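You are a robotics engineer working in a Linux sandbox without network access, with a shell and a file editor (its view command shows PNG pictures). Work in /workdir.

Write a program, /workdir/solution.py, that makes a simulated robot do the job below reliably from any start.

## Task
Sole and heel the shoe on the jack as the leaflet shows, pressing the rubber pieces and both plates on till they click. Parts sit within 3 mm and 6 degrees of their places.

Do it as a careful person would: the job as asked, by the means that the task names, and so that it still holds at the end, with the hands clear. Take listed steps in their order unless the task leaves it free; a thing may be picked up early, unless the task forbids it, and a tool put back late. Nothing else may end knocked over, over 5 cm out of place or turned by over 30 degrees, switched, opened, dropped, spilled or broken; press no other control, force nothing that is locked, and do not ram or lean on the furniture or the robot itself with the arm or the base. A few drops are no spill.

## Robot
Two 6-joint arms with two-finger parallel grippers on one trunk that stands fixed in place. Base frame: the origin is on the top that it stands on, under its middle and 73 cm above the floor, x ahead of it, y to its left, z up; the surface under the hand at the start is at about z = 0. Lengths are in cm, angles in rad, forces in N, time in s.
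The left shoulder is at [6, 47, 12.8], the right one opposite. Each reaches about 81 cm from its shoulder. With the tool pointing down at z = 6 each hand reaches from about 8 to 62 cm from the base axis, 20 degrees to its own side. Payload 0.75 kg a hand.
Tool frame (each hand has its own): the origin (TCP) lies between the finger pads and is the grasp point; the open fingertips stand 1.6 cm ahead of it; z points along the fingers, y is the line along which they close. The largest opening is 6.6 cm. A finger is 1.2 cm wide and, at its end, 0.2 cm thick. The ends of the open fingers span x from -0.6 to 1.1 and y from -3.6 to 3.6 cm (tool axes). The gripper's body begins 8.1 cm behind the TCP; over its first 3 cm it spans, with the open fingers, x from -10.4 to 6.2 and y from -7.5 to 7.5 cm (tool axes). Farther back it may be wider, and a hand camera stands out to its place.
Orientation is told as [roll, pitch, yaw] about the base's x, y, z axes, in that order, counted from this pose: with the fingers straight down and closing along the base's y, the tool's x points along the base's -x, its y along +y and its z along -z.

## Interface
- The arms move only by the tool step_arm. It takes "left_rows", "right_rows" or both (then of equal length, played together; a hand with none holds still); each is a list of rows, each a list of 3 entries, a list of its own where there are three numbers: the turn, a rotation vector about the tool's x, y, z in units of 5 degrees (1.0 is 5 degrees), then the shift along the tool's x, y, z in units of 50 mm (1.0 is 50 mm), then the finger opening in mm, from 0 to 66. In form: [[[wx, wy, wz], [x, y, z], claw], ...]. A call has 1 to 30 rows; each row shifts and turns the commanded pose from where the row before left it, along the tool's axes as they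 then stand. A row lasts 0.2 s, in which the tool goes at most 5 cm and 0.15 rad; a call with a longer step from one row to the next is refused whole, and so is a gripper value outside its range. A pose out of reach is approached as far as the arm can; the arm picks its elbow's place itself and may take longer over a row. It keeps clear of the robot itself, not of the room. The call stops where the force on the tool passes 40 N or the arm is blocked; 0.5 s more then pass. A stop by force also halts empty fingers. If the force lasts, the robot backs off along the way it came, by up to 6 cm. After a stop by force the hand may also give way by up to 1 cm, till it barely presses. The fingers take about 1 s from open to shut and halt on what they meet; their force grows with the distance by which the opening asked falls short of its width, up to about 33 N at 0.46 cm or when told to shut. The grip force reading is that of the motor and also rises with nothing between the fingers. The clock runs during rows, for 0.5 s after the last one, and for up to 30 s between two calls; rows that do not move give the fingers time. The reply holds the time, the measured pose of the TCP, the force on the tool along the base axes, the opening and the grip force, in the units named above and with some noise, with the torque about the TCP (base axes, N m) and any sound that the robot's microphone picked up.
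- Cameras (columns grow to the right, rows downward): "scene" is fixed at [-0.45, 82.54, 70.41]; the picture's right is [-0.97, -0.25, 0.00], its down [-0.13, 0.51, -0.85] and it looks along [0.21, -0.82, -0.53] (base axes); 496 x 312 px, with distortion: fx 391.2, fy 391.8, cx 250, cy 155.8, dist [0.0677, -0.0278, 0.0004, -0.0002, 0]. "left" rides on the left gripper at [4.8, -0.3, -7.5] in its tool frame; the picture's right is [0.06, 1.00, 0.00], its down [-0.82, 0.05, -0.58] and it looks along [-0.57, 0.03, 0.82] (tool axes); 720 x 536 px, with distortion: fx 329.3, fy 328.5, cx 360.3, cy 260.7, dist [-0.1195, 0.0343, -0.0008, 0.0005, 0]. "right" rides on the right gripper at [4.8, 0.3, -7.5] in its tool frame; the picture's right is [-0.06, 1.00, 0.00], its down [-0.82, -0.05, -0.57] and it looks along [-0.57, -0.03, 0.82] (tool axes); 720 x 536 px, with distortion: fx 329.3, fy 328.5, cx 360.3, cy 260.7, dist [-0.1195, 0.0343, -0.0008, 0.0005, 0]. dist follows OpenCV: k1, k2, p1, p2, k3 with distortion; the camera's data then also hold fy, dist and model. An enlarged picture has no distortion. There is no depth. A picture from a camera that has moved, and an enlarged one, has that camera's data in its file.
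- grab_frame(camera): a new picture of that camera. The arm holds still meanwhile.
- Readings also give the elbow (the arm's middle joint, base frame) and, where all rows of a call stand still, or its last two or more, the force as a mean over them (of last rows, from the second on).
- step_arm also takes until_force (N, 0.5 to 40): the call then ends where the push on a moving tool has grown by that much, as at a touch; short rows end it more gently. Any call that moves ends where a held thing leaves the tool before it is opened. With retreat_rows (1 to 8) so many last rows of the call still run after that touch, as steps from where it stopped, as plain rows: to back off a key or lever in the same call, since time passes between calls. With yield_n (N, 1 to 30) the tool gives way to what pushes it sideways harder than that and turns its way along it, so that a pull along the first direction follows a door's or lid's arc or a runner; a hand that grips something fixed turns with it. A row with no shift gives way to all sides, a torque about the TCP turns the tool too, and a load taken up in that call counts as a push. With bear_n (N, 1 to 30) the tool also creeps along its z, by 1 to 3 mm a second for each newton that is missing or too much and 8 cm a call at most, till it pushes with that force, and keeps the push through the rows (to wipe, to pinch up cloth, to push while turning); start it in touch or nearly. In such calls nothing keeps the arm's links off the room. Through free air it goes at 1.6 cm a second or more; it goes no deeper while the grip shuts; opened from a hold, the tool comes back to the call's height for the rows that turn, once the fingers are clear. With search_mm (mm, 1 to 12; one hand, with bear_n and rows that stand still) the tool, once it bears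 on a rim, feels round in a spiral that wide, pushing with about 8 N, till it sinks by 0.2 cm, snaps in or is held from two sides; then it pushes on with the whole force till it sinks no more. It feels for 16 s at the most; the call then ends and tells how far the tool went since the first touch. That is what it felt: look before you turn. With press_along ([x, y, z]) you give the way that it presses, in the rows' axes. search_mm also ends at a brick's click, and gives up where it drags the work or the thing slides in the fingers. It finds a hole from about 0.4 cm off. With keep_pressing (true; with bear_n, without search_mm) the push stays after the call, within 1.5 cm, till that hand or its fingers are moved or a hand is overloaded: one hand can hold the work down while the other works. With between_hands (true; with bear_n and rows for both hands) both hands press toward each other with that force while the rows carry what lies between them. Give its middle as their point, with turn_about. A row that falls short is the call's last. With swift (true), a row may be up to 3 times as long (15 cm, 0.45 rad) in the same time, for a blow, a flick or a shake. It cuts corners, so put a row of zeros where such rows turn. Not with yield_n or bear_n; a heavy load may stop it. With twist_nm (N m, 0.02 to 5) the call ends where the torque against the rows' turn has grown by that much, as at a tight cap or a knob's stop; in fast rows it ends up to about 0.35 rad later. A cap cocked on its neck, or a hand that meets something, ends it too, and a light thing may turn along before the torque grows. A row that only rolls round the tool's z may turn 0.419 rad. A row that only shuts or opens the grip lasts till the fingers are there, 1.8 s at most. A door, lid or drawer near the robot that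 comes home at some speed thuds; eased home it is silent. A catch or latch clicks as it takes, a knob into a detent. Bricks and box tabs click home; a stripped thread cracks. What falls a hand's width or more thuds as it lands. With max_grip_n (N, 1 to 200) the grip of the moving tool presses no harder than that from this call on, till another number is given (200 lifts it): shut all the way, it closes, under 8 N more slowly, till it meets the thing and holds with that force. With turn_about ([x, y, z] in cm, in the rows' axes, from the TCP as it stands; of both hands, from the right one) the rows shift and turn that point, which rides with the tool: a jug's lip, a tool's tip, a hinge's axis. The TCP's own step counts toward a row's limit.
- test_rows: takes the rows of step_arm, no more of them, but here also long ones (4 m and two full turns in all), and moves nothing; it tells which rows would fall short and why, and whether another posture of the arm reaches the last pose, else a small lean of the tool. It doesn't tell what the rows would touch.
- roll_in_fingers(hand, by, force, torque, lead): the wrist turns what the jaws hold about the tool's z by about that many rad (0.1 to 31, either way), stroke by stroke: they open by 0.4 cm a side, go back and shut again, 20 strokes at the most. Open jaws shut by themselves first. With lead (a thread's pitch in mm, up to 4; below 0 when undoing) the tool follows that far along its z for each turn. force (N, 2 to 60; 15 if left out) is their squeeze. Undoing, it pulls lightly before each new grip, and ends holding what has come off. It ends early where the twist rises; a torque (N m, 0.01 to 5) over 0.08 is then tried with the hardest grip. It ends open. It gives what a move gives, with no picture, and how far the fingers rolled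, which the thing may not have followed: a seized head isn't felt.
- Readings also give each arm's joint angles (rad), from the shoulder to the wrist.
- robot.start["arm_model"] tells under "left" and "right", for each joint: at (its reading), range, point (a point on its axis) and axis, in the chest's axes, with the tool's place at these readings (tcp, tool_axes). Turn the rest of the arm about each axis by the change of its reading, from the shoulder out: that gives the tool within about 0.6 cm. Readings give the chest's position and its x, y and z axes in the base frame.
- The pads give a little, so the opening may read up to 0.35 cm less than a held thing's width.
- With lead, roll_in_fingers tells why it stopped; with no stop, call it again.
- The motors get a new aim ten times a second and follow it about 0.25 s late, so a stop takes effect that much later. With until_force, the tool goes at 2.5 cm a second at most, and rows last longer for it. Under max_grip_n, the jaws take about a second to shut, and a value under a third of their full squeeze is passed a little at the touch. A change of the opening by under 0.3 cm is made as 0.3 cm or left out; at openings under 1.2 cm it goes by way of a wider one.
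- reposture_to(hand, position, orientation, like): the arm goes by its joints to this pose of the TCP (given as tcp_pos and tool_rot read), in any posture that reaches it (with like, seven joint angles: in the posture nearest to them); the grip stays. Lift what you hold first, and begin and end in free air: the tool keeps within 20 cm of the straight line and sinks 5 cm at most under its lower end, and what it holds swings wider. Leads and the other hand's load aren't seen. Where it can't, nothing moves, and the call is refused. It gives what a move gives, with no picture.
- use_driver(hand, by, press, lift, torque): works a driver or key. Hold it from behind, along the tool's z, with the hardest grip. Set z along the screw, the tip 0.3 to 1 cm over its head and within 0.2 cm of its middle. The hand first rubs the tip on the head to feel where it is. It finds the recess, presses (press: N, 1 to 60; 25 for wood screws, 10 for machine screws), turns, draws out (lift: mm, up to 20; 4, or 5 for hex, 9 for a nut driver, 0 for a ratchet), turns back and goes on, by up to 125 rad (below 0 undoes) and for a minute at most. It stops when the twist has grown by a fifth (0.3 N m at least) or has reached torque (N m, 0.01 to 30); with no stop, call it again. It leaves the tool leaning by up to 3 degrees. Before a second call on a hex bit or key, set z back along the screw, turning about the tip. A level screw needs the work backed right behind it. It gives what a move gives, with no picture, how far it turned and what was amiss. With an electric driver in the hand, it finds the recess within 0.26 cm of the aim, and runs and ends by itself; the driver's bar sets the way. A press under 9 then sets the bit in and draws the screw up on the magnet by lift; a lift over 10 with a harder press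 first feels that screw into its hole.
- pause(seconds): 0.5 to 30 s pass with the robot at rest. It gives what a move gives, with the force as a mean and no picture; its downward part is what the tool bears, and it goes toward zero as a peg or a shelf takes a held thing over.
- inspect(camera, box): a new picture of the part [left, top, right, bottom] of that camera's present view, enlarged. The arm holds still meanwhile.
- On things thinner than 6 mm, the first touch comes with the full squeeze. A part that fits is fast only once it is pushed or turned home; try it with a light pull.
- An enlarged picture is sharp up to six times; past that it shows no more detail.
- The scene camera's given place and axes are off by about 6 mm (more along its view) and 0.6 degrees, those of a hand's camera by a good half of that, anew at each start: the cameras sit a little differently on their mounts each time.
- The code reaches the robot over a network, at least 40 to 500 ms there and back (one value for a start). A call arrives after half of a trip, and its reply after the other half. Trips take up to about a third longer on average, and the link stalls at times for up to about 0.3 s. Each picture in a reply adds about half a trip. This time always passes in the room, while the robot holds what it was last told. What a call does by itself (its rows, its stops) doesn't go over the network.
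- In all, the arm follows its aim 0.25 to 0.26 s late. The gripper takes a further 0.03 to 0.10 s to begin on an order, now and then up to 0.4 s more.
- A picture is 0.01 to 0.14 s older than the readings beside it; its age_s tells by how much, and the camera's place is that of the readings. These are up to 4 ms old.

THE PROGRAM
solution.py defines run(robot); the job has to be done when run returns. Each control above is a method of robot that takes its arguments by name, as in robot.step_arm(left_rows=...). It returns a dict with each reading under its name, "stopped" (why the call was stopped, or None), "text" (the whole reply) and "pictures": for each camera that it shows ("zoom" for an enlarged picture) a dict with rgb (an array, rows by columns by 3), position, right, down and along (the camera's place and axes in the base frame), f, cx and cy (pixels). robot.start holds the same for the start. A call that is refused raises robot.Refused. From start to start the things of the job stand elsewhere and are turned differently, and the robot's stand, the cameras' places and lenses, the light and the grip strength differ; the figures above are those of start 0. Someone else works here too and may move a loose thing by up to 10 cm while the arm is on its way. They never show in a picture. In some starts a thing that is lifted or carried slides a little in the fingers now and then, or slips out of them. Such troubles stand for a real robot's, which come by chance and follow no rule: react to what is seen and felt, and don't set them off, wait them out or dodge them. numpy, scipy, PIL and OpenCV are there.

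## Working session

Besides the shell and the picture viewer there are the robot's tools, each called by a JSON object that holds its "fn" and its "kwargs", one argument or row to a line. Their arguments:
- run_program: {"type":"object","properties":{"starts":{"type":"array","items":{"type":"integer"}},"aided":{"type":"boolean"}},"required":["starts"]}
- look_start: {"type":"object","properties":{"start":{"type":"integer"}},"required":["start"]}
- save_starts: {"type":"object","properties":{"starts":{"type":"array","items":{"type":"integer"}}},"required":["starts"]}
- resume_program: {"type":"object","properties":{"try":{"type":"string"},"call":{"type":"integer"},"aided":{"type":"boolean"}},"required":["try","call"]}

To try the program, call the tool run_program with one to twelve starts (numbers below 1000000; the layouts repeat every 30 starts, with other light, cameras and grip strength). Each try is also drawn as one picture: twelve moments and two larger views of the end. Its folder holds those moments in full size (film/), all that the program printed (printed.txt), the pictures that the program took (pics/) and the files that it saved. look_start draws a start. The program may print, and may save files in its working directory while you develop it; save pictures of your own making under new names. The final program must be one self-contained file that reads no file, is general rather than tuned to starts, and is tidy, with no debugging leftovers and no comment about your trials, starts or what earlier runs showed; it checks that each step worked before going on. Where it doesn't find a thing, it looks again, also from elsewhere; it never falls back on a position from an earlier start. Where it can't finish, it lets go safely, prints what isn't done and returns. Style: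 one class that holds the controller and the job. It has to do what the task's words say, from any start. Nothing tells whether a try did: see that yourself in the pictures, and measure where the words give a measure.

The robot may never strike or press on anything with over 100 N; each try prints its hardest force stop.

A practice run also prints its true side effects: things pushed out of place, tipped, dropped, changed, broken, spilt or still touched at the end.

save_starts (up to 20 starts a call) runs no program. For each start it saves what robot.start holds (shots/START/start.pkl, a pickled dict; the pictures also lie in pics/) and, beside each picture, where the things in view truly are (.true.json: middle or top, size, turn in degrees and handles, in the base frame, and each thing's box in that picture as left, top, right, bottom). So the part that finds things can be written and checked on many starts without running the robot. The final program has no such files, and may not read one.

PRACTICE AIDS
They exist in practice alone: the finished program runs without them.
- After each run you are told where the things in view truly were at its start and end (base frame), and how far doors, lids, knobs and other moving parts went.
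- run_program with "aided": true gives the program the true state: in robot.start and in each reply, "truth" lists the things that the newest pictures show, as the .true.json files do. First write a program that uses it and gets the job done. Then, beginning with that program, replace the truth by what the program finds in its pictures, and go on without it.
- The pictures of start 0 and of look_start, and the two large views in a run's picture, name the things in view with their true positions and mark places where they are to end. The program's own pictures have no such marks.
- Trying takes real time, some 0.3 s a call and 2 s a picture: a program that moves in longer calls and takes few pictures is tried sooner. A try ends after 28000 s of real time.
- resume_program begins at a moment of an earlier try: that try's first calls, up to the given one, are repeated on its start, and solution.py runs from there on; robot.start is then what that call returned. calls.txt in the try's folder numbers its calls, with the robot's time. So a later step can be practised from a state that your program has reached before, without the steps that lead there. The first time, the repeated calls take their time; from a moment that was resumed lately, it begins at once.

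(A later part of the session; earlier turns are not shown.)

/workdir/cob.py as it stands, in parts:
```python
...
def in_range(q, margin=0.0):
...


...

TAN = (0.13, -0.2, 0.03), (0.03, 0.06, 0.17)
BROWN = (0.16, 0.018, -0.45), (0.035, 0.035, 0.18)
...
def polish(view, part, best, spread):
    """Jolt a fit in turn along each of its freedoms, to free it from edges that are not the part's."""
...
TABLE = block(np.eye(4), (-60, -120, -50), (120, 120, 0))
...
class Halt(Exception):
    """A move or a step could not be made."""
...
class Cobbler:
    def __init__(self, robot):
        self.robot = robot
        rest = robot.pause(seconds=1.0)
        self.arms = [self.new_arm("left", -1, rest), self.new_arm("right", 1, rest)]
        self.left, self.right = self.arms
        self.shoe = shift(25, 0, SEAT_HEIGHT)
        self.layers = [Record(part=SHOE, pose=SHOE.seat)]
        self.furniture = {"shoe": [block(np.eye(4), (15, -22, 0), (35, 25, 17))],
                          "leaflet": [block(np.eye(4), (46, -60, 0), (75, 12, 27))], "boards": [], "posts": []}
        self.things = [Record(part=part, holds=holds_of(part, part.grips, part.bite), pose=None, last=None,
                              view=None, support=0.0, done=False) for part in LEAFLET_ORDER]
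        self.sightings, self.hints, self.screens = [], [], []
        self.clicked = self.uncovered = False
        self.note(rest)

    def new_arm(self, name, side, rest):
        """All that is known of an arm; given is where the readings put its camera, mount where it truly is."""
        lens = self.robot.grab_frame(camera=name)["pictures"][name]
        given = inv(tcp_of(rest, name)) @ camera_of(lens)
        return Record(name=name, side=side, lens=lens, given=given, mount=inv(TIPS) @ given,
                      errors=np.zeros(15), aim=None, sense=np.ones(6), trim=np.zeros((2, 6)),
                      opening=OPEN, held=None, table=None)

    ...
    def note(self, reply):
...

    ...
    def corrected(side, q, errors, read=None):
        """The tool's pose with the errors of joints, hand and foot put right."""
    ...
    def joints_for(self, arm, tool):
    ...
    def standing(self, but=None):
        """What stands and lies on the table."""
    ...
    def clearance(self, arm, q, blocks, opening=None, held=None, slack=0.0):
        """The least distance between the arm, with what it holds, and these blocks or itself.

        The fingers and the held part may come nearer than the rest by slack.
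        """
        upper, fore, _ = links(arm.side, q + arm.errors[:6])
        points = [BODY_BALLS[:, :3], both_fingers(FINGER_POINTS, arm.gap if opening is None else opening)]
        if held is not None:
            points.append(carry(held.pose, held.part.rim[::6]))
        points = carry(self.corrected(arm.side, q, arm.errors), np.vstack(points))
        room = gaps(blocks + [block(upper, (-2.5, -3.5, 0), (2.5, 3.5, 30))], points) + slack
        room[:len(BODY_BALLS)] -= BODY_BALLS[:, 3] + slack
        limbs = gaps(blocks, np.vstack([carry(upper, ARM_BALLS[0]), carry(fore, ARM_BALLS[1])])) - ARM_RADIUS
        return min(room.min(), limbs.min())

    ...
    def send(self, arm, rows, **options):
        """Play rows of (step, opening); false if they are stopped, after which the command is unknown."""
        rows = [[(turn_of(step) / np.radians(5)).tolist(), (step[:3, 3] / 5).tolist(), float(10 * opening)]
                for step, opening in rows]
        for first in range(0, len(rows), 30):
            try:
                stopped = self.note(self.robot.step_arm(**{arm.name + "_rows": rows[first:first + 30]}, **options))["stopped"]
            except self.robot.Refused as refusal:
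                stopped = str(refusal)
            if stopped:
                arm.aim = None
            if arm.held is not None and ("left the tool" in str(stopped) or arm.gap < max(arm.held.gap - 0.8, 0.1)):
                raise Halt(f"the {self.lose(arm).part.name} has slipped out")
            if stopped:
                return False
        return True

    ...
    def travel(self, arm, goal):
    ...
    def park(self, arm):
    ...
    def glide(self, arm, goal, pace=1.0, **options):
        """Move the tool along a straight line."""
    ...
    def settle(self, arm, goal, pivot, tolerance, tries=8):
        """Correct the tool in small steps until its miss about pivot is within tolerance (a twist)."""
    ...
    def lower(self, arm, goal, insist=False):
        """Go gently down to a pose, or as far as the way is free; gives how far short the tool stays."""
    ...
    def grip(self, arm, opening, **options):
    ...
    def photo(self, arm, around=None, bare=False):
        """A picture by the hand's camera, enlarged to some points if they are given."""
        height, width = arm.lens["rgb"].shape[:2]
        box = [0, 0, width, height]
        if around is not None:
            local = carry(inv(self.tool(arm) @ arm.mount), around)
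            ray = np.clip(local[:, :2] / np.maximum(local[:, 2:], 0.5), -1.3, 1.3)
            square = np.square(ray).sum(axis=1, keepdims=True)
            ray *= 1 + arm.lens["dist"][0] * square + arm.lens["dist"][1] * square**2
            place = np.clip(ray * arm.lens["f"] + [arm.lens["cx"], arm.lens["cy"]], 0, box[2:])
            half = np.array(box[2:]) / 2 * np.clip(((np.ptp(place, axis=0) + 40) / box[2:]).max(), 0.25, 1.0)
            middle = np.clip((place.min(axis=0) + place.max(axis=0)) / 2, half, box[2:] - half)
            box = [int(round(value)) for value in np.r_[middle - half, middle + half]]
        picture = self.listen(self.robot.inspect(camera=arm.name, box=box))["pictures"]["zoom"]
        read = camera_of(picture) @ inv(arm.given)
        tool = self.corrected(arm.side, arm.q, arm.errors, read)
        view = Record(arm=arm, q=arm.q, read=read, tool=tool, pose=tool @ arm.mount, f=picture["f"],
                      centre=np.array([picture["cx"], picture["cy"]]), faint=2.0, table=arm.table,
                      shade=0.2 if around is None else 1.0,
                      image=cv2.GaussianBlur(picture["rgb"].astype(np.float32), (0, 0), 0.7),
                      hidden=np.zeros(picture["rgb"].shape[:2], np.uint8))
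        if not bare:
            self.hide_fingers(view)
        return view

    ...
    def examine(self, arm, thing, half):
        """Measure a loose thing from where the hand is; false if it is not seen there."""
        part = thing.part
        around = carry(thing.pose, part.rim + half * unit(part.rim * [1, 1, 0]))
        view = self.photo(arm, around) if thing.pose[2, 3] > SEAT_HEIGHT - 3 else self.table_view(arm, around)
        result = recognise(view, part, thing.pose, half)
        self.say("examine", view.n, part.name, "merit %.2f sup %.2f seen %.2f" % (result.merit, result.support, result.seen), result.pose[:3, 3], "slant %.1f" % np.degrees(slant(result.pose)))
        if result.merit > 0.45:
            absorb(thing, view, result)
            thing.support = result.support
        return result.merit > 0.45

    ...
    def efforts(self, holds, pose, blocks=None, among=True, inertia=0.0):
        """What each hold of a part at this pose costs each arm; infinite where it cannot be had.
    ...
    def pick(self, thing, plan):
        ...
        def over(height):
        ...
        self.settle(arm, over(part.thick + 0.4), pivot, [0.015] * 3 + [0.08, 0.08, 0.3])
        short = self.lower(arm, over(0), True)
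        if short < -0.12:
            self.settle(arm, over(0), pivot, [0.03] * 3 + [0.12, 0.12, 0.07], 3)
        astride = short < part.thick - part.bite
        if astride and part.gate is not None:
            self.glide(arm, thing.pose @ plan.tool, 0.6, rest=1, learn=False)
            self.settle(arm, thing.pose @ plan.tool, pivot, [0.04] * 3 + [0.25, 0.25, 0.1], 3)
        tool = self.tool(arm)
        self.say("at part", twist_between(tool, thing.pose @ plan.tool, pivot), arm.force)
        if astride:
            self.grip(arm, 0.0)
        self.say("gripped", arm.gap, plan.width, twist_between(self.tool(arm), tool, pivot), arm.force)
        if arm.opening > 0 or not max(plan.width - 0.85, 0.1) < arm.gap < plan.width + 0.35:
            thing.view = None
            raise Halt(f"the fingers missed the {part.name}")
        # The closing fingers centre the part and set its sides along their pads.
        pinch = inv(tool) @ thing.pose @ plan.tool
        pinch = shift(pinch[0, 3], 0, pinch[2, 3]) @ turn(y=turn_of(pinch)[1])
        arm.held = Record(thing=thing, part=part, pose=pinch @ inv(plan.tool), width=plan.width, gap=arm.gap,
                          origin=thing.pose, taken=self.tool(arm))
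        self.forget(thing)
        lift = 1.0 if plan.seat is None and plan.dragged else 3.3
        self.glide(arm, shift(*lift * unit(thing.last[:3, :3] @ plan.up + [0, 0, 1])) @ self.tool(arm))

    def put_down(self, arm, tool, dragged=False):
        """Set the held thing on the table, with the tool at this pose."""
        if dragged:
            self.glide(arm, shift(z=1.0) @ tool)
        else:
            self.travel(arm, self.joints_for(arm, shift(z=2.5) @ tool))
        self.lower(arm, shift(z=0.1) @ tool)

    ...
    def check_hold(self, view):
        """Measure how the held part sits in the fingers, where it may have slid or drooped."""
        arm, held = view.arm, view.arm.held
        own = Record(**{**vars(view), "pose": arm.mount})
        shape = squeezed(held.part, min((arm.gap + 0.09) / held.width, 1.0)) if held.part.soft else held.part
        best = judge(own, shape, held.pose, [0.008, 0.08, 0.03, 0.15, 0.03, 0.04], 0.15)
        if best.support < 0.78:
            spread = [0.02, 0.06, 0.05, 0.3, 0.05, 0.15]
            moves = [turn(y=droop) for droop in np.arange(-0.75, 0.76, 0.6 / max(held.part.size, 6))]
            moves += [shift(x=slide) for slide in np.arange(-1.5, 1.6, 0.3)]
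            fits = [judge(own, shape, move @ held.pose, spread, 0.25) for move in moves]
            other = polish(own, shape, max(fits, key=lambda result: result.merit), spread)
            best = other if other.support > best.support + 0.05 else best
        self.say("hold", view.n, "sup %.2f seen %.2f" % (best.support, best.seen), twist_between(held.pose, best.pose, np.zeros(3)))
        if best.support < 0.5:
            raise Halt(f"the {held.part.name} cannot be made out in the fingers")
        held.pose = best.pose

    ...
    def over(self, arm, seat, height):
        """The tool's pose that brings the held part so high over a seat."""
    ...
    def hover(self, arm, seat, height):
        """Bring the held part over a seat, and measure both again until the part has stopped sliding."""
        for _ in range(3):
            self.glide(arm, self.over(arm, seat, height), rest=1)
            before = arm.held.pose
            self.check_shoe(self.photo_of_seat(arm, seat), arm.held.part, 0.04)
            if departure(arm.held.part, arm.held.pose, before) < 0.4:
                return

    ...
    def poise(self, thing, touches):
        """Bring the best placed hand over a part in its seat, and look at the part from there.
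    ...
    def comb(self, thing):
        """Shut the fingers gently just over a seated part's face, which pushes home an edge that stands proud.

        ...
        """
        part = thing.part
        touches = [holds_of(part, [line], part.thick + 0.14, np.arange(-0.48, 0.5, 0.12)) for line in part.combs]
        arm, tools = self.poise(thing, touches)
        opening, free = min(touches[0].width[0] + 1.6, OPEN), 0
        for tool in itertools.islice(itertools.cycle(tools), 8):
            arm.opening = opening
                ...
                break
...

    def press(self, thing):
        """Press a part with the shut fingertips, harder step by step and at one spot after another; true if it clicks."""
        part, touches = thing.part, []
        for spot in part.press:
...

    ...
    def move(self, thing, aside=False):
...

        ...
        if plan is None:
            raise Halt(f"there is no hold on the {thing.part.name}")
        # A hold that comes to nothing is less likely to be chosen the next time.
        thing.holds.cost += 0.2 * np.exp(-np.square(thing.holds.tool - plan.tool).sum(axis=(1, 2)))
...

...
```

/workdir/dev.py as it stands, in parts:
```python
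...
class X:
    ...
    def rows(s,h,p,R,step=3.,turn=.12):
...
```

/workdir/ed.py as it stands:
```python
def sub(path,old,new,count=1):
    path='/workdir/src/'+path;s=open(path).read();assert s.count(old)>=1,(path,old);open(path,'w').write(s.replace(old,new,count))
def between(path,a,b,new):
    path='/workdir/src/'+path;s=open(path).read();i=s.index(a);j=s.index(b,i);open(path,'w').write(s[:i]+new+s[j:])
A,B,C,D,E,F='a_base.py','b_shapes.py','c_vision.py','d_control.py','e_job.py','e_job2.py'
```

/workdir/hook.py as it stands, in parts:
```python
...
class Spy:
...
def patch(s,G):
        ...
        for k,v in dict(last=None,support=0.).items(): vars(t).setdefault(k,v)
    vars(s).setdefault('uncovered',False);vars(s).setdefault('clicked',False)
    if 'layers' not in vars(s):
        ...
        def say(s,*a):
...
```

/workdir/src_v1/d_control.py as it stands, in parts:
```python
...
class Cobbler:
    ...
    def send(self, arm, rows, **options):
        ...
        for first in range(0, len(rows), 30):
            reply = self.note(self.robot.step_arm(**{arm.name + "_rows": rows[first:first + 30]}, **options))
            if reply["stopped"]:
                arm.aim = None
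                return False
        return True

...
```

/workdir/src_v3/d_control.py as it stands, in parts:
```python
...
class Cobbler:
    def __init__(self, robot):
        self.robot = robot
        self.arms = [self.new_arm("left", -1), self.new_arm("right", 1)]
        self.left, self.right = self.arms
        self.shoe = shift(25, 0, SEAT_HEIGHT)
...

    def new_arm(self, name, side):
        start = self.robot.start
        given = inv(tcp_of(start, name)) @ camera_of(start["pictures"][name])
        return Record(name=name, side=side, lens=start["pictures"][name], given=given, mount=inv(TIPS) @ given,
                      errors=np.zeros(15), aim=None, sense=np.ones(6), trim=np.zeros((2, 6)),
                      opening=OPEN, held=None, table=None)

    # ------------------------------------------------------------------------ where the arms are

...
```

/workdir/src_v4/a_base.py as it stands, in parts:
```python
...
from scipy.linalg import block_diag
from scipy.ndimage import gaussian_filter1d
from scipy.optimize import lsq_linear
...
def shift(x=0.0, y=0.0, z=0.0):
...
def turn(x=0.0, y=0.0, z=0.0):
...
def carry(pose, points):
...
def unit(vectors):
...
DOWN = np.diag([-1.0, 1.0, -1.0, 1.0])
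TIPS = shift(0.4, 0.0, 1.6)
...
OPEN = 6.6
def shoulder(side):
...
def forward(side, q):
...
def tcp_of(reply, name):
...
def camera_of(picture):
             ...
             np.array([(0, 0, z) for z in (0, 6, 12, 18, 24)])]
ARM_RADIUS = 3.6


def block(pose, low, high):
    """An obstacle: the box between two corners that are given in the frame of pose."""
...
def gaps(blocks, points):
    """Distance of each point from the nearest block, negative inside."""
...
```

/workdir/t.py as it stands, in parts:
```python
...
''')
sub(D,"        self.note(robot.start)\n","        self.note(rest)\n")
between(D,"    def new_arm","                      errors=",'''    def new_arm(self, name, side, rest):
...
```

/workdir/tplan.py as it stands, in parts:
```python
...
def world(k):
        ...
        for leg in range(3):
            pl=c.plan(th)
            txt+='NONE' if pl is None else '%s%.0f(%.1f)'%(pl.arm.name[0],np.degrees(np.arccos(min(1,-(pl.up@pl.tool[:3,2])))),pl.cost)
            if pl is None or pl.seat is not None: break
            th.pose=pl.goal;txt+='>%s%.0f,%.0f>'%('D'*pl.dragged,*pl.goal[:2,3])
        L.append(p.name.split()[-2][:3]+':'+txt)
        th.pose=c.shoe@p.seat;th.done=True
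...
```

View /workdir/v/a.png

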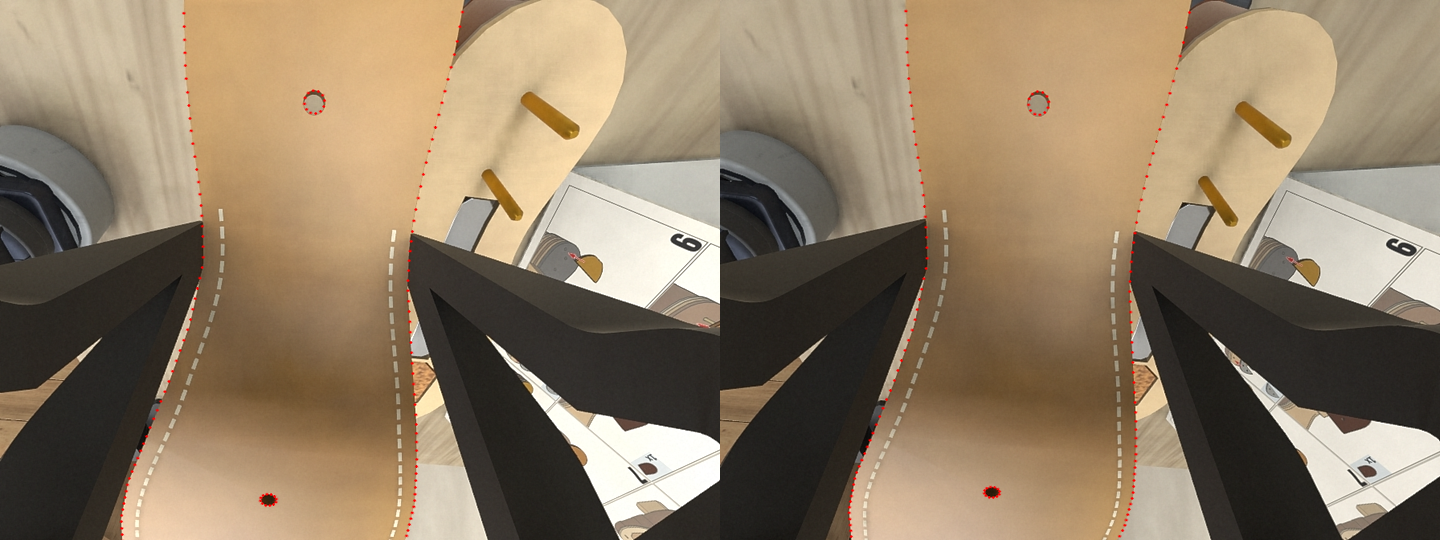

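```bash
cd /workdir; cat > e1.py <<'E'
from ed import *
sub(A,'''ARM_RADIUS = 3.6
''','''ARM_RADIUS = 3.6
GUARD_BALLS = np.array([(0, y, z, radius) for z, radius in ((-9, 4.9), (-0.8, 2.0)) for y in (-3.3, 3.3)])
''')
s=open('src/a_base.py').read()
s+='''

def tower_gaps(side, points):
    """Distance of each point from the hull round an arm's waist and shoulder."""
    x, y, z = (points - shoulder(side)).T
    return np.hypot(np.maximum(np.hypot(x - 0.5, y) - 4.1, 0), np.maximum(z + 6.7, 0)) - 6.2


def guard_gap(side, q):
    """How far the hand is from where the robot refuses to bring it nearer to the arm's own foot."""
    balls = carry(forward(side, q), GUARD_BALLS[:, :3])
    plate = gaps([block(shift(*shoulder(side)[:2]), (-13.9, -11.7, -5), (13.9, 11.7, 4.2))], balls) + 2.5
    return (np.minimum(plate, tower_gaps(side, balls)) - GUARD_BALLS[:, 3]).min()
'''
open('src/a_base.py','w').write(s)
sub(A,'from scipy.ndimage import gaussian_filter1d','from scipy.ndimage import gaussian_filter1d, minimum_filter1d')
sub(D,'''        rest = robot.pause(seconds=1.0)
        self.arms = [self.new_arm("left", -1, rest), self.new_arm("right", 1, rest)]
''','''        self.arms = [self.new_arm("left", -1), self.new_arm("right", 1)]
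''')
sub(D,'self.note(rest)','self.note(robot.start)')
between(D,'    def new_arm','    # -----','''    def new_arm(self, name, side):
        """All that is known of an arm; mount is the camera's pose on its tool."""
        lens = self.robot.start["pictures"][name]
        return Record(name=name, side=side, lens=lens, mount=inv(tcp_of(self.robot.start, name) @ TIPS) @ camera_of(lens),
                      errors=np.zeros(15), aim=None, sense=np.ones(6), trim=np.zeros((2, 6)), caution=0.3,
                      opening=OPEN, held=None, table=None)

''')
sub(D,'''        read = camera_of(picture) @ inv(arm.given)
        tool = self.corrected(arm.side, arm.q, arm.errors, read)
        view = Record(arm=arm, q=arm.q, read=read,''','''        tool = self.tool(arm)
        view = Record(arm=arm, q=arm.q, read=arm.read,''')
sub(D,'''        room = gaps(blocks + [block(upper, (-2.5, -3.5, 0), (2.5, 3.5, 30))], points) + slack
''','''        room = gaps(blocks + [block(upper, (-2.5, -3.5, 0), (2.5, 3.5, 30))], points)
        room = np.minimum(room, tower_gaps(arm.side, points)) + slack
''')
sub(D,'return min(room.min(), limbs.min())','return min(room.min(), limbs.min(), guard_gap(arm.side, q) - arm.caution)')
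sub(D,'''                stopped = self.note(self.robot.step_arm(**{arm.name + "_rows": rows[first:first + 30]}, **options))["stopped"]
''','''                reply = self.note(self.robot.step_arm(**{arm.name + "_rows": rows[first:first + 30]}, **options))
                stopped = reply["stopped"] or "out of reach" in reply["text"]
                arm.caution += 0.4 * ("robot's body" in reply["text"])
''')
sub(F,'''            other = polish(own, shape, max(fits, key=lambda result: result.merit), spread)
''','''            other = max(fits, key=lambda result: result.support * min(result.seen, 0.15))
            other = polish(own, shape, other, spread) if other.merit > 0 else other
''')
sub(F,'''        self.glide(arm, shift(*lift * unit(thing.last[:3, :3] @ plan.up + [0, 0, 1])) @ self.tool(arm))
''','''        rim = carry(thing.last, part.rim)
        nearest = tower_gaps(arm.side, rim).argmin()
        away = unit((rim[nearest] - shoulder(arm.side)) * [1, 1, 0]) * np.clip(1.5 - tower_gaps(arm.side, rim)[nearest], 0, lift)
        self.glide(arm, shift(*lift * unit(thing.last[:3, :3] @ plan.up + [0, 0, 1]) + away) @ self.tool(arm))
''')
sub(F,'''            self.glide(arm, self.over(arm, seat, height), rest=1)
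            before''','''            self.glide(arm, self.over(arm, seat, height), rest=2)
            before''')
sub(B,'''TAN = (0.13''','''def touches_at(point, tilts):
    """Every way to set the shut fingertips at a point of a part's frame, told like its holds."""
    ways = list(itertools.product(np.arange(8) * np.pi / 4, tilts))
    tools = np.array([shift(*point) @ turn(z=yaw) @ shift(-0.4 * np.tanh(tilt / 0.3), 0, 0.5 * abs(np.sin(tilt)))
                      @ turn(y=tilt) @ DOWN for yaw, tilt in ways])
    return Record(tool=tools, gate=tools, width=np.zeros(len(ways)), up=np.tile([0, 0, 1], (len(ways), 1)),
                  cost=1 + tools[:, 2, 2])


TAN = (0.13''')
between(F,'        part, touches = thing.part, []','        arm, tools = self.poise(thing, touches)\n        self.grip(arm, 0.0)','''        part = thing.part
        touches = [touches_at((*spot - part.seat[:2, 3], part.thick), np.arange(-0.24, 0.25, 0.12)) for spot in part.press]
''')
sub(F,'''    def put_down(self''','''    def swivels(self, thing):
        """Ways to turn a thing about its middle by a push at its rim, as (cost, angle, arm, the tool's pose on it, outward)."""
        part, pose = thing.part, thing.pose
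        others = self.standing(thing)
        for angle in (-0.9, -0.55, 0.55, 0.9):
            swept = np.vstack([carry(pose @ turn(z=angle * share), part.rim[::2] + [0, 0, part.thick]) for share in (0.5, 1)])
            thing.pose = pose @ turn(z=angle)
            plan = self.plan(thing) if gaps(others, swept).min() > 0.2 else None
            thing.pose = pose
            if plan is None:
                continue
            lever = minimum_filter1d(np.cross(part.out, part.rim)[:, 2] * np.sign(angle), 7, mode="wrap")
            for k in np.flatnonzero((lever == maximum_filter1d(lever, 5, mode="wrap")) & (lever > 0.6 * lever.max())):
                touches = touches_at(part.rim[k] + 0.5 * part.out[k] + [0, 0, part.bite], np.arange(-0.6, 0.61, 0.3))
                touches.gate = shift(*0.6 * part.out[k]) @ touches.tool
                costs = touches.cost + sum(self.efforts(touches, at, [TABLE] + others, touches.tool[:, :3, 2] @ part.out[k] < 0.1)
                                           for at in (pose, pose @ turn(z=angle)))
                side, way = np.unravel_index(costs.argmin(), costs.shape)
                if np.isfinite(costs.min()):
                    yield Record(cost=plan.cost + 0.3 * costs.min() + 0.3 * abs(angle), angle=angle, arm=self.arms[side],
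                                 tool=touches.tool[way], gate=touches.gate[way])

    def swivel(self, thing):
        """Turn a thing that cannot be taken as it lies, with the shut fingertips; gives the arm that did it."""
        push = min(self.swivels(thing), key=lambda way: way.cost, default=None)
        if push is None:
            raise Halt(f"there is no hold on the {thing.part.name}")
        arm, height = push.arm, thing.part.thick + 1.5
        self.say("swivel", arm.name, push.angle, "cost %.2f" % push.cost, push.tool[:3, 3], push.tool[:3, 2])
        self.park(self.other(arm))
        arm.opening = OPEN
        self.travel(arm, self.joints_for(arm, shift(z=height + 1.5) @ thing.pose @ push.gate))
        self.examine(arm, thing, 1.0)
        arm.opening = 0.0
        self.glide(arm, shift(z=height) @ thing.pose @ push.gate, 0.3)
        self.settle(arm, shift(z=height - 0.5) @ thing.pose @ push.gate, carry(thing.pose, push.gate[:3, 3]), [0.05] * 3 + [0.2] * 3)
        self.lower(arm, thing.pose @ push.gate)
        for angle in np.linspace(0, push.angle, 4):
            self.glide(arm, thing.pose @ turn(z=angle) @ push.tool, 0.4, learn=False)
        thing.pose, thing.view = thing.pose @ turn(z=push.angle), None
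        self.glide(arm, thing.pose @ push.gate, learn=False)
        self.glide(arm, shift(z=3) @ self.tool(arm))
        return arm

    def put_down(self''')
sub(A,'minimum_filter1d','maximum_filter1d, minimum_filter1d')
sub(F,'''            raise Halt(f"there is no hold on the {thing.part.name}")
        # A hold''','''            return self.swivel(thing)
        # A hold''')
E
python e1.py; python build.py
python - <<'E'
import re
s=open('/workdir/hook.py').read()
s=re.sub(r"\(lambda w:s.say\('      readgap'.*?v.read\[:3,3\]\)\);","",s)
s=s.replace("    vars(s).setdefault('uncovered',False)","    for a in s.arms: vars(a).setdefault('caution',.3)\n    vars(s).setdefault('uncovered',False)")
open('/workdir/hook.py','w').write(s)
s=open('/workdir/tplan.py').read()
s=s.replace("""            pl=c.plan(th)
""","""            pl=c.plan(th)
            if pl is None:
                w=min(c.swivels(th),key=lambda w:w.cost,default=None)
                if w is not None: th.pose=th.pose@turn(z=w.angle);txt+='SW%.1f/'%w.angle;pl=c.plan(th)
""")
open('/workdir/tplan.py','w').write(s)
E
(OMP_NUM_THREADS=1 python tplan.py 0 14 19 23 26 8 11 13 > t1.txt 2>&1 &  OMP_NUM_THREADS=1 python tplan.py 1 3 4 5 9 16 17 18 25 > t2.txt 2>&1; wait); cat t1.txt t2.txt
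```

```text
0 [27.5 -6. ] ste:l0(0.7) cor:l34(1.2) lea:l7(1.6)>D11,14>l7(0.2) hee:r14(0.2) hee:r14(0.2) hee:r14(0.2) hee:r21(0.8) hee:SW0.9/r34(1.4) hee:r34(1.2) gri:l34(0.8) toe:r0(0.6) 12s
14 [27.5 -6. ] ste:l0(0.7) cor:l34(1.2) lea:l0(0.1) hee:r7(0.5) hee:r14(0.2) hee:r14(0.2) hee:SW0.9/r34(1.6) hee:SW0.9/r14(0.4) hee:r28(1.5) gri:l34(0.8) toe:r0(0.6) 16s
19 [27.5 -6. ] ste:l0(0.7) cor:l34(1.2) lea:l0(0.1) hee:r14(0.2) hee:r14(0.2) hee:r14(0.2) hee:r14(1.8)>13,-8>l7(0.1) hee:SW0.9/r14(0.4) hee:r28(1.5) gri:l34(0.8) toe:r0(0.6) 12s
23 [27.5 -6. ] ste:l0(0.6) cor:l34(1.3) lea:l0(0.1) hee:r7(0.4) hee:r14(0.2) hee:r14(0.2) hee:SW0.9/r21(1.0) hee:SW0.9/r14(0.3) hee:r28(1.5) gri:l34(0.8) toe:r0(0.6) 10s
26 [22.5 -1. ] ste:l0(0.9) cor:l21(0.8) lea:l14(0.4) hee:r21(0.3) hee:r21(0.3) hee:r21(0.3) hee:r14(0.9) hee:SW0.9/r21(0.4) hee:r7(1.5)>37,0>l7(0.1) gri:l21(0.3) toe:r0(0.6) 21s
8 [27.5 -6. ] ste:l0(0.8) cor:l34(1.3) lea:l0(0.1) hee:r14(0.2) hee:r14(0.2) hee:r14(0.2) hee:r14(0.4) hee:SW0.9/r14(0.3) hee:r28(1.5) gri:l34(0.8) toe:r0(0.6) 10s
11 [27.5 -6. ] ste:l0(0.7) cor:l34(1.2) lea:l0(0.5) hee:r7(1.2) hee:r14(0.2) hee:r14(0.2) hee:SW0.6/r14(0.2) hee:r14(0.3) hee:r28(1.3) gri:l34(0.8) toe:r0(0.6) 8s
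13 [22.5  9. ] ste:l0(0.6) cor:l0(0.6) lea:l0(0.1) hee:r41(1.3) hee:l28(0.4) hee:r41(1.1) hee:r0(1.6)>33,0>l7(0.1) hee:NONE hee:r0(1.5)>13,-8>l0(0.3) gri:l0(0.1) toe:r0(0.6) 37s
1 [27.5  4. ] ste:l0(0.7) cor:l14(0.7) lea:l7(0.1) hee:r28(1.1) hee:r34(0.8) hee:r34(0.8) hee:r34(1.1) hee:NONE hee:r7(1.4)>17,-4>l7(0.1) gri:l14(0.2) toe:r0(0.6) 12s
3 [27.5  4. ] ste:l0(0.7) cor:l14(0.7) lea:l0(0.1) hee:l34(0.7) hee:r34(0.8) hee:r34(0.9) hee:r7(1.4)>17,-4>l7(0.1) hee:SW0.9/r34(1.8) hee:r7(1.4)>17,-4>l7(0.1) gri:l14(0.2) toe:r0(0.6) 19s
4 [22.5  9. ] ste:l0(0.7) cor:l0(0.6) lea:l41(1.0) hee:l28(0.7) hee:r41(1.5) hee:r0(1.7)>33,-4>l7(0.4) hee:r0(2.0)>33,-8>l14(0.8) hee:r7(2.2)>33,-8>l14(0.8) hee:r0(1.6)>13,-8>l0(0.3) gri:l0(0.1) toe:r14(1.5) 101s
5 [27.5  4. ] ste:l28(1.0) cor:l14(0.7) lea:l7(0.1) hee:r34(0.8) hee:r34(0.8) hee:r34(0.8) hee:r34(1.1) hee:SW0.9/r34(1.7) hee:r7(1.5)>17,-4>l7(0.1) gri:l14(0.2) toe:r0(0.6) 15s
9 [27.5  4. ] ste:l0(0.6) cor:l14(0.7) lea:l0(0.1) hee:l28(0.7) hee:r34(0.8) hee:r34(0.8) hee:r34(1.1) hee:SW0.9/r34(1.7) hee:r7(1.4)>17,-4>l7(0.1) gri:l14(0.2) toe:r0(0.6) 55s
16 [22.5  9. ] ste:l0(0.7) cor:l0(0.6) lea:l0(0.0) hee:l28(0.4) hee:l28(0.7) hee:r41(1.2) hee:l41(1.3) hee:r34(2.2)>37,12>l7(0.1) hee:r0(1.6)>37,0>l7(0.1) ? toe:r0(0.1) 39s
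17 [22.5 -6. ] ste:l7(0.7) cor:l34(1.1) lea:l14(0.9) hee:r7(0.2) hee:r14(0.2) hee:r14(0.2) hee:r14(0.7) hee:SW0.6/r14(0.2) hee:r28(1.1) gri:l34(0.7) toe:r7(0.6) 10s
18 [27.5 -1. ] ste:l0(0.6) cor:l28(0.9) lea:l14(0.1) hee:r28(0.5) hee:r28(0.5) hee:r28(0.5) hee:r21(0.8) hee:SW0.9/r28(0.5) hee:r7(1.5)>17,-4>l7(0.1) gri:l28(0.5) toe:r0(0.6) 10s
25 [22.5  9. ] ste:l0(0.7) cor:l0(0.6) lea:l0(0.1) hee:l7(0.5) hee:l21(0.8) hee:r41(1.4) hee:l34(0.8) hee:r14(1.7)>37,-4>l21(0.3) hee:r0(1.6)>37,0>l7(0.1) gri:l0(0.1) toe:r14(1.4) 33s
```

```bash
cd /workdir; cat > an_hold.py <<'E'
from tplan import *
k=int(sys.argv[1]);n=int(sys.argv[2]);c=world(k)
for th in c.things[:n]: th.pose=c.shoe@th.part.seat;th.done=True
th=c.things[n];H=th.holds;blocks=[TABLE]+c.standing(th);arm=c.right
for i in np.flatnonzero(H.up[:,2]>.9)[:30]:
    T=th.pose@H.tool[i];G=th.pose@H.gate[i];q=c.joints_for(arm,T)
    if T[:3,2]@(T[:3,3]-shoulder(1)*[1,1,0])>0: continue
    W=[G@shift(z=-4),shift(z=.45)@T,shift(z=.45)@G];Q=[c.joints_for(arm,w) for w in W]
    print(T[:3,2].round(2),q.round(2),in_range(q,.08),in_range(c.joints_for(arm,shift(z=3)@T),.06),'guard',np.round([guard_gap(1,q) for q in Q],1),'clr',np.round([c.clearance(arm,q,blocks,6.6,slack=.8) for q in Q],1))
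E
python an_hold.py 13 7; python an_hold.py 1 7
```

```text
[ 0.19 -0.72 -0.67] [ 1.38  0.15  2.37 -0.34  1.41  2.88] False True guard [ 1.9  1.4 -0.4] clr [ 1.6  1.1 -0.7]
[ 0.17 -0.64 -0.75] [ 1.35  0.06  2.42 -0.32  1.34  2.84] True True guard [ 1.5  1.2 -0.5] clr [ 1.2  0.9 -0.8]
[ 0.15 -0.55 -0.83] [ 1.31 -0.04  2.47 -0.3   1.26  2.79] True True guard [ 1.1  1.  -0.7] clr [ 0.8  0.7 -1. ]
[ 0.12 -0.45 -0.89] [ 1.26 -0.14  2.52 -0.27  1.18  2.73] True True guard [ 0.7  0.8 -0.9] clr [ 0.4  0.5 -1.2]
[ 0.09 -0.34 -0.94] [ 1.2  -0.23  2.57 -0.24  1.11  2.65] True True guard [ 0.2  0.6 -1.1] clr [-0.1  0.3 -1.4]
[ 0.06 -0.23 -0.97] [ 1.12 -0.32  2.62 -0.18  1.03  2.54] True True guard [-0.2  0.5 -1.2] clr [-0.5  0.2 -1.5]
[ 0.03 -0.12 -0.99] [ 1.03 -0.4   2.67 -0.11  0.96  2.4 ] True True guard [-0.6  0.3 -1.3] clr [-0.9  0.  -1.6]
[ 0.  0. -1.] [ 0.91 -0.47  2.71 -0.    0.9   2.22] True True guard [-1.  -0.2 -1.4] clr [-1.3 -0.5 -1.7]
[-0.03  0.12 -0.99] [ 0.77 -0.52  2.75  0.14  0.86  1.99] True True guard [-1.4 -0.9 -1.9] clr [-1.7 -1.2 -2.2]
[-0.03  0.12 -0.99] [ 0.82 -0.51  2.74  0.14  0.85 -1.1 ] True True guard [-0.9 -0.4 -1.5] clr [-1.2 -0.7 -1.8]
[ 0.  0. -1.] [ 0.95 -0.45  2.7   0.    0.89 -0.88] True True guard [-0.5  0.3 -1. ] clr [-0.8 -0.  -1.3]
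[ 0.03 -0.12 -0.99] [ 1.06 -0.37  2.65 -0.1   0.95 -0.71] True True guard [-0.1  0.9 -0.8] clr [-0.4  0.6 -1.1]
[ 0.06 -0.23 -0.97] [ 1.15 -0.29  2.61 -0.18  1.02 -0.58] True True guard [ 0.3  1.1 -0.7] clr [-0.   0.8 -1. ]
[ 0.09 -0.34 -0.94] [ 1.22 -0.2   2.56 -0.23  1.1  -0.48] True True guard [ 0.7  1.2 -0.5] clr [ 0.4  0.9 -0.8]
[ 0.12 -0.45 -0.89] [ 1.28 -0.11  2.51 -0.27  1.17 -0.4 ] True True guard [ 1.1  1.4 -0.4] clr [ 0.8  1.1 -0.7]
[ 0.15 -0.55 -0.83] [ 1.32 -0.01  2.46 -0.29  1.25 -0.34] True True guard [ 1.5  1.5 -0.2] clr [ 1.2  1.2 -0.5]
[ 0.17 -0.64 -0.75] [ 1.36  0.09  2.41 -0.31  1.32 -0.29] True True guard [ 2.   1.7 -0.1] clr [ 1.7  1.4 -0.4]
[ 0.19 -0.72 -0.67] [ 1.39  0.18  2.36 -0.33  1.4  -0.25] True True guard [2.3 1.8 0. ] clr [ 2.   1.5 -0.3]
[-0.22 -0.71 -0.67] [ 1.    0.24  2.23 -0.2   1.49  2.97] False False guard [4.1 2.6 1. ] clr [3.8 2.3 0.7]
[-0.19 -0.63 -0.75] [ 0.99  0.15  2.29 -0.19  1.41  2.95] False False guard [4.3 2.5 1.1] clr [4.  2.2 0.8]
[-0.17 -0.54 -0.83] [ 0.96  0.05  2.35 -0.18  1.32  2.93] False False guard [3.9 2.3 1.2] clr [3.6 2.  0.9]
[-0.14 -0.44 -0.89] [ 0.94 -0.04  2.41 -0.16  1.23  2.9 ] False True guard [3.3 2.1 1.2] clr [3.  1.8 0.9]
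[-0.1  -0.34 -0.94] [ 0.9  -0.13  2.47 -0.14  1.14  2.85] True True guard [2.7 1.9 1.1] clr [2.4 1.6 0.8]
[-0.07 -0.23 -0.97] [ 0.86 -0.23  2.54 -0.11  1.05  2.8 ] True True guard [2.1 1.8 0.9] clr [1.8 1.5 0.6]
[-0.04 -0.11 -0.99] [ 0.81 -0.32  2.6  -0.06  0.96  2.72] True True guard [1.5 1.6 0.8] clr [1.2 1.2 0.5]
[ 0.  0. -1.] [ 0.75 -0.4   2.67  0.    0.87  2.62] True True guard [0.9 1.4 0.1] clr [ 0.6  0.6 -0.2]
[ 0.04  0.11 -0.99] [ 0.67 -0.48  2.73  0.1   0.8   2.47] True True guard [ 0.4  1.  -0.7] clr [ 0.1  0.2 -1. ]
[ 0.04  0.11 -0.99] [ 0.69 -0.46  2.71  0.09  0.79 -0.64] True True guard [ 1.1  1.7 -0.1] clr [ 0.8  1.4 -0.4]
[ 0.  0. -1.] [ 0.77 -0.37  2.65 -0.    0.87 -0.5 ] True True guard [1.6 2.1 0.7] clr [1.3 1.8 0.4]
[-0.04 -0.11 -0.99] [ 0.83 -0.29  2.58 -0.06  0.96 -0.4 ] True True guard [2.2 2.2 1.1] clr [1.9 1.9 0.8]
[-0.07 -0.23 -0.97] [ 0.88 -0.2   2.52 -0.11  1.04 -0.33] True True guard [2.8 2.3 1.1] clr [2.5 2.  0.8]
[-0.1  -0.34 -0.94] [ 0.92 -0.1   2.45 -0.14  1.13 -0.28] True True guard [3.3 2.5 1. ] clr [3.  2.2 0.7]
[-0.14 -0.44 -0.89] [ 0.95 -0.01  2.39 -0.16  1.22 -0.24] True True guard [3.9 2.6 0.9] clr [3.6 2.3 0.6]
[-0.17 -0.54 -0.83] [ 0.97  0.08  2.33 -0.18  1.31 -0.21] True True guard [4.2 2.6 0.8] clr [3.9 2.3 0.5]
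[-0.19 -0.63 -0.75] [ 0.99  0.18  2.27 -0.19  1.4  -0.18] True True guard [4.1 2.7 0.8] clr [3.8 2.4 0.5]
[-0.22 -0.71 -0.67] [ 1.01  0.27  2.22 -0.2   1.48 -0.16] True True guard [3.9 2.8 0.9] clr [3.6 1.6 0.6]
```

```bash
cd /workdir && wc -l src/*.py && ls
```

```text
   185 src/a_base.py
   240 src/b_shapes.py
   296 src/c_vision.py
   469 src/d_control.py
    91 src/e_job.py
   641 src/e_job2.py
    31 src/x_collect.py
    16 src/x_first.py
    33 src/x_fric.py
    15 src/x_probe.py
    21 src/x_touch.py
  2038 total
__pycache__
an10.py
an_body.py
an_droop.py
an_gap.py
an_guard.py
an_hold.py
an_probe.py
an_probe2.py
an_probe3.py
an_route.py
ba0.py
ba1.pkl
ba1.py
ba2.pkl
ba2.py
body.pkl
body2.pkl
body3.pkl
build.py
cams8.pkl
cases.pkl
ck.py
cob.py
dev.py
e1.py
ed.py
edge.py
err1.py
err2.py
err3.py
fing.py
fitbody.py
fitbody2.py
fitbody3.py
fits14.pkl
fk.py
hook.py
lay.py
lay2.py
ld.py
lg.sh
mkprobe.py
mont.py
parts0.py
parts1.pkl
parts1.py
parts2.py
pics
pinfit.py
plot.py
refine.py
resume.txt
runs
shank.pkl
shoeviews.pkl
shots
sole.pkl
solution.py
src
src_v1
src_v2
src_v3
src_v4
start0
surv.pkl
sv.py
t.py
t1.py
t1.txt
t2.py
t2.txt
t3.py
t4.py
t5.py
t6.py
t7.py
tf.py
tf2.py
tf3.py
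tp2.py
tplan.py
v
vis.py
```

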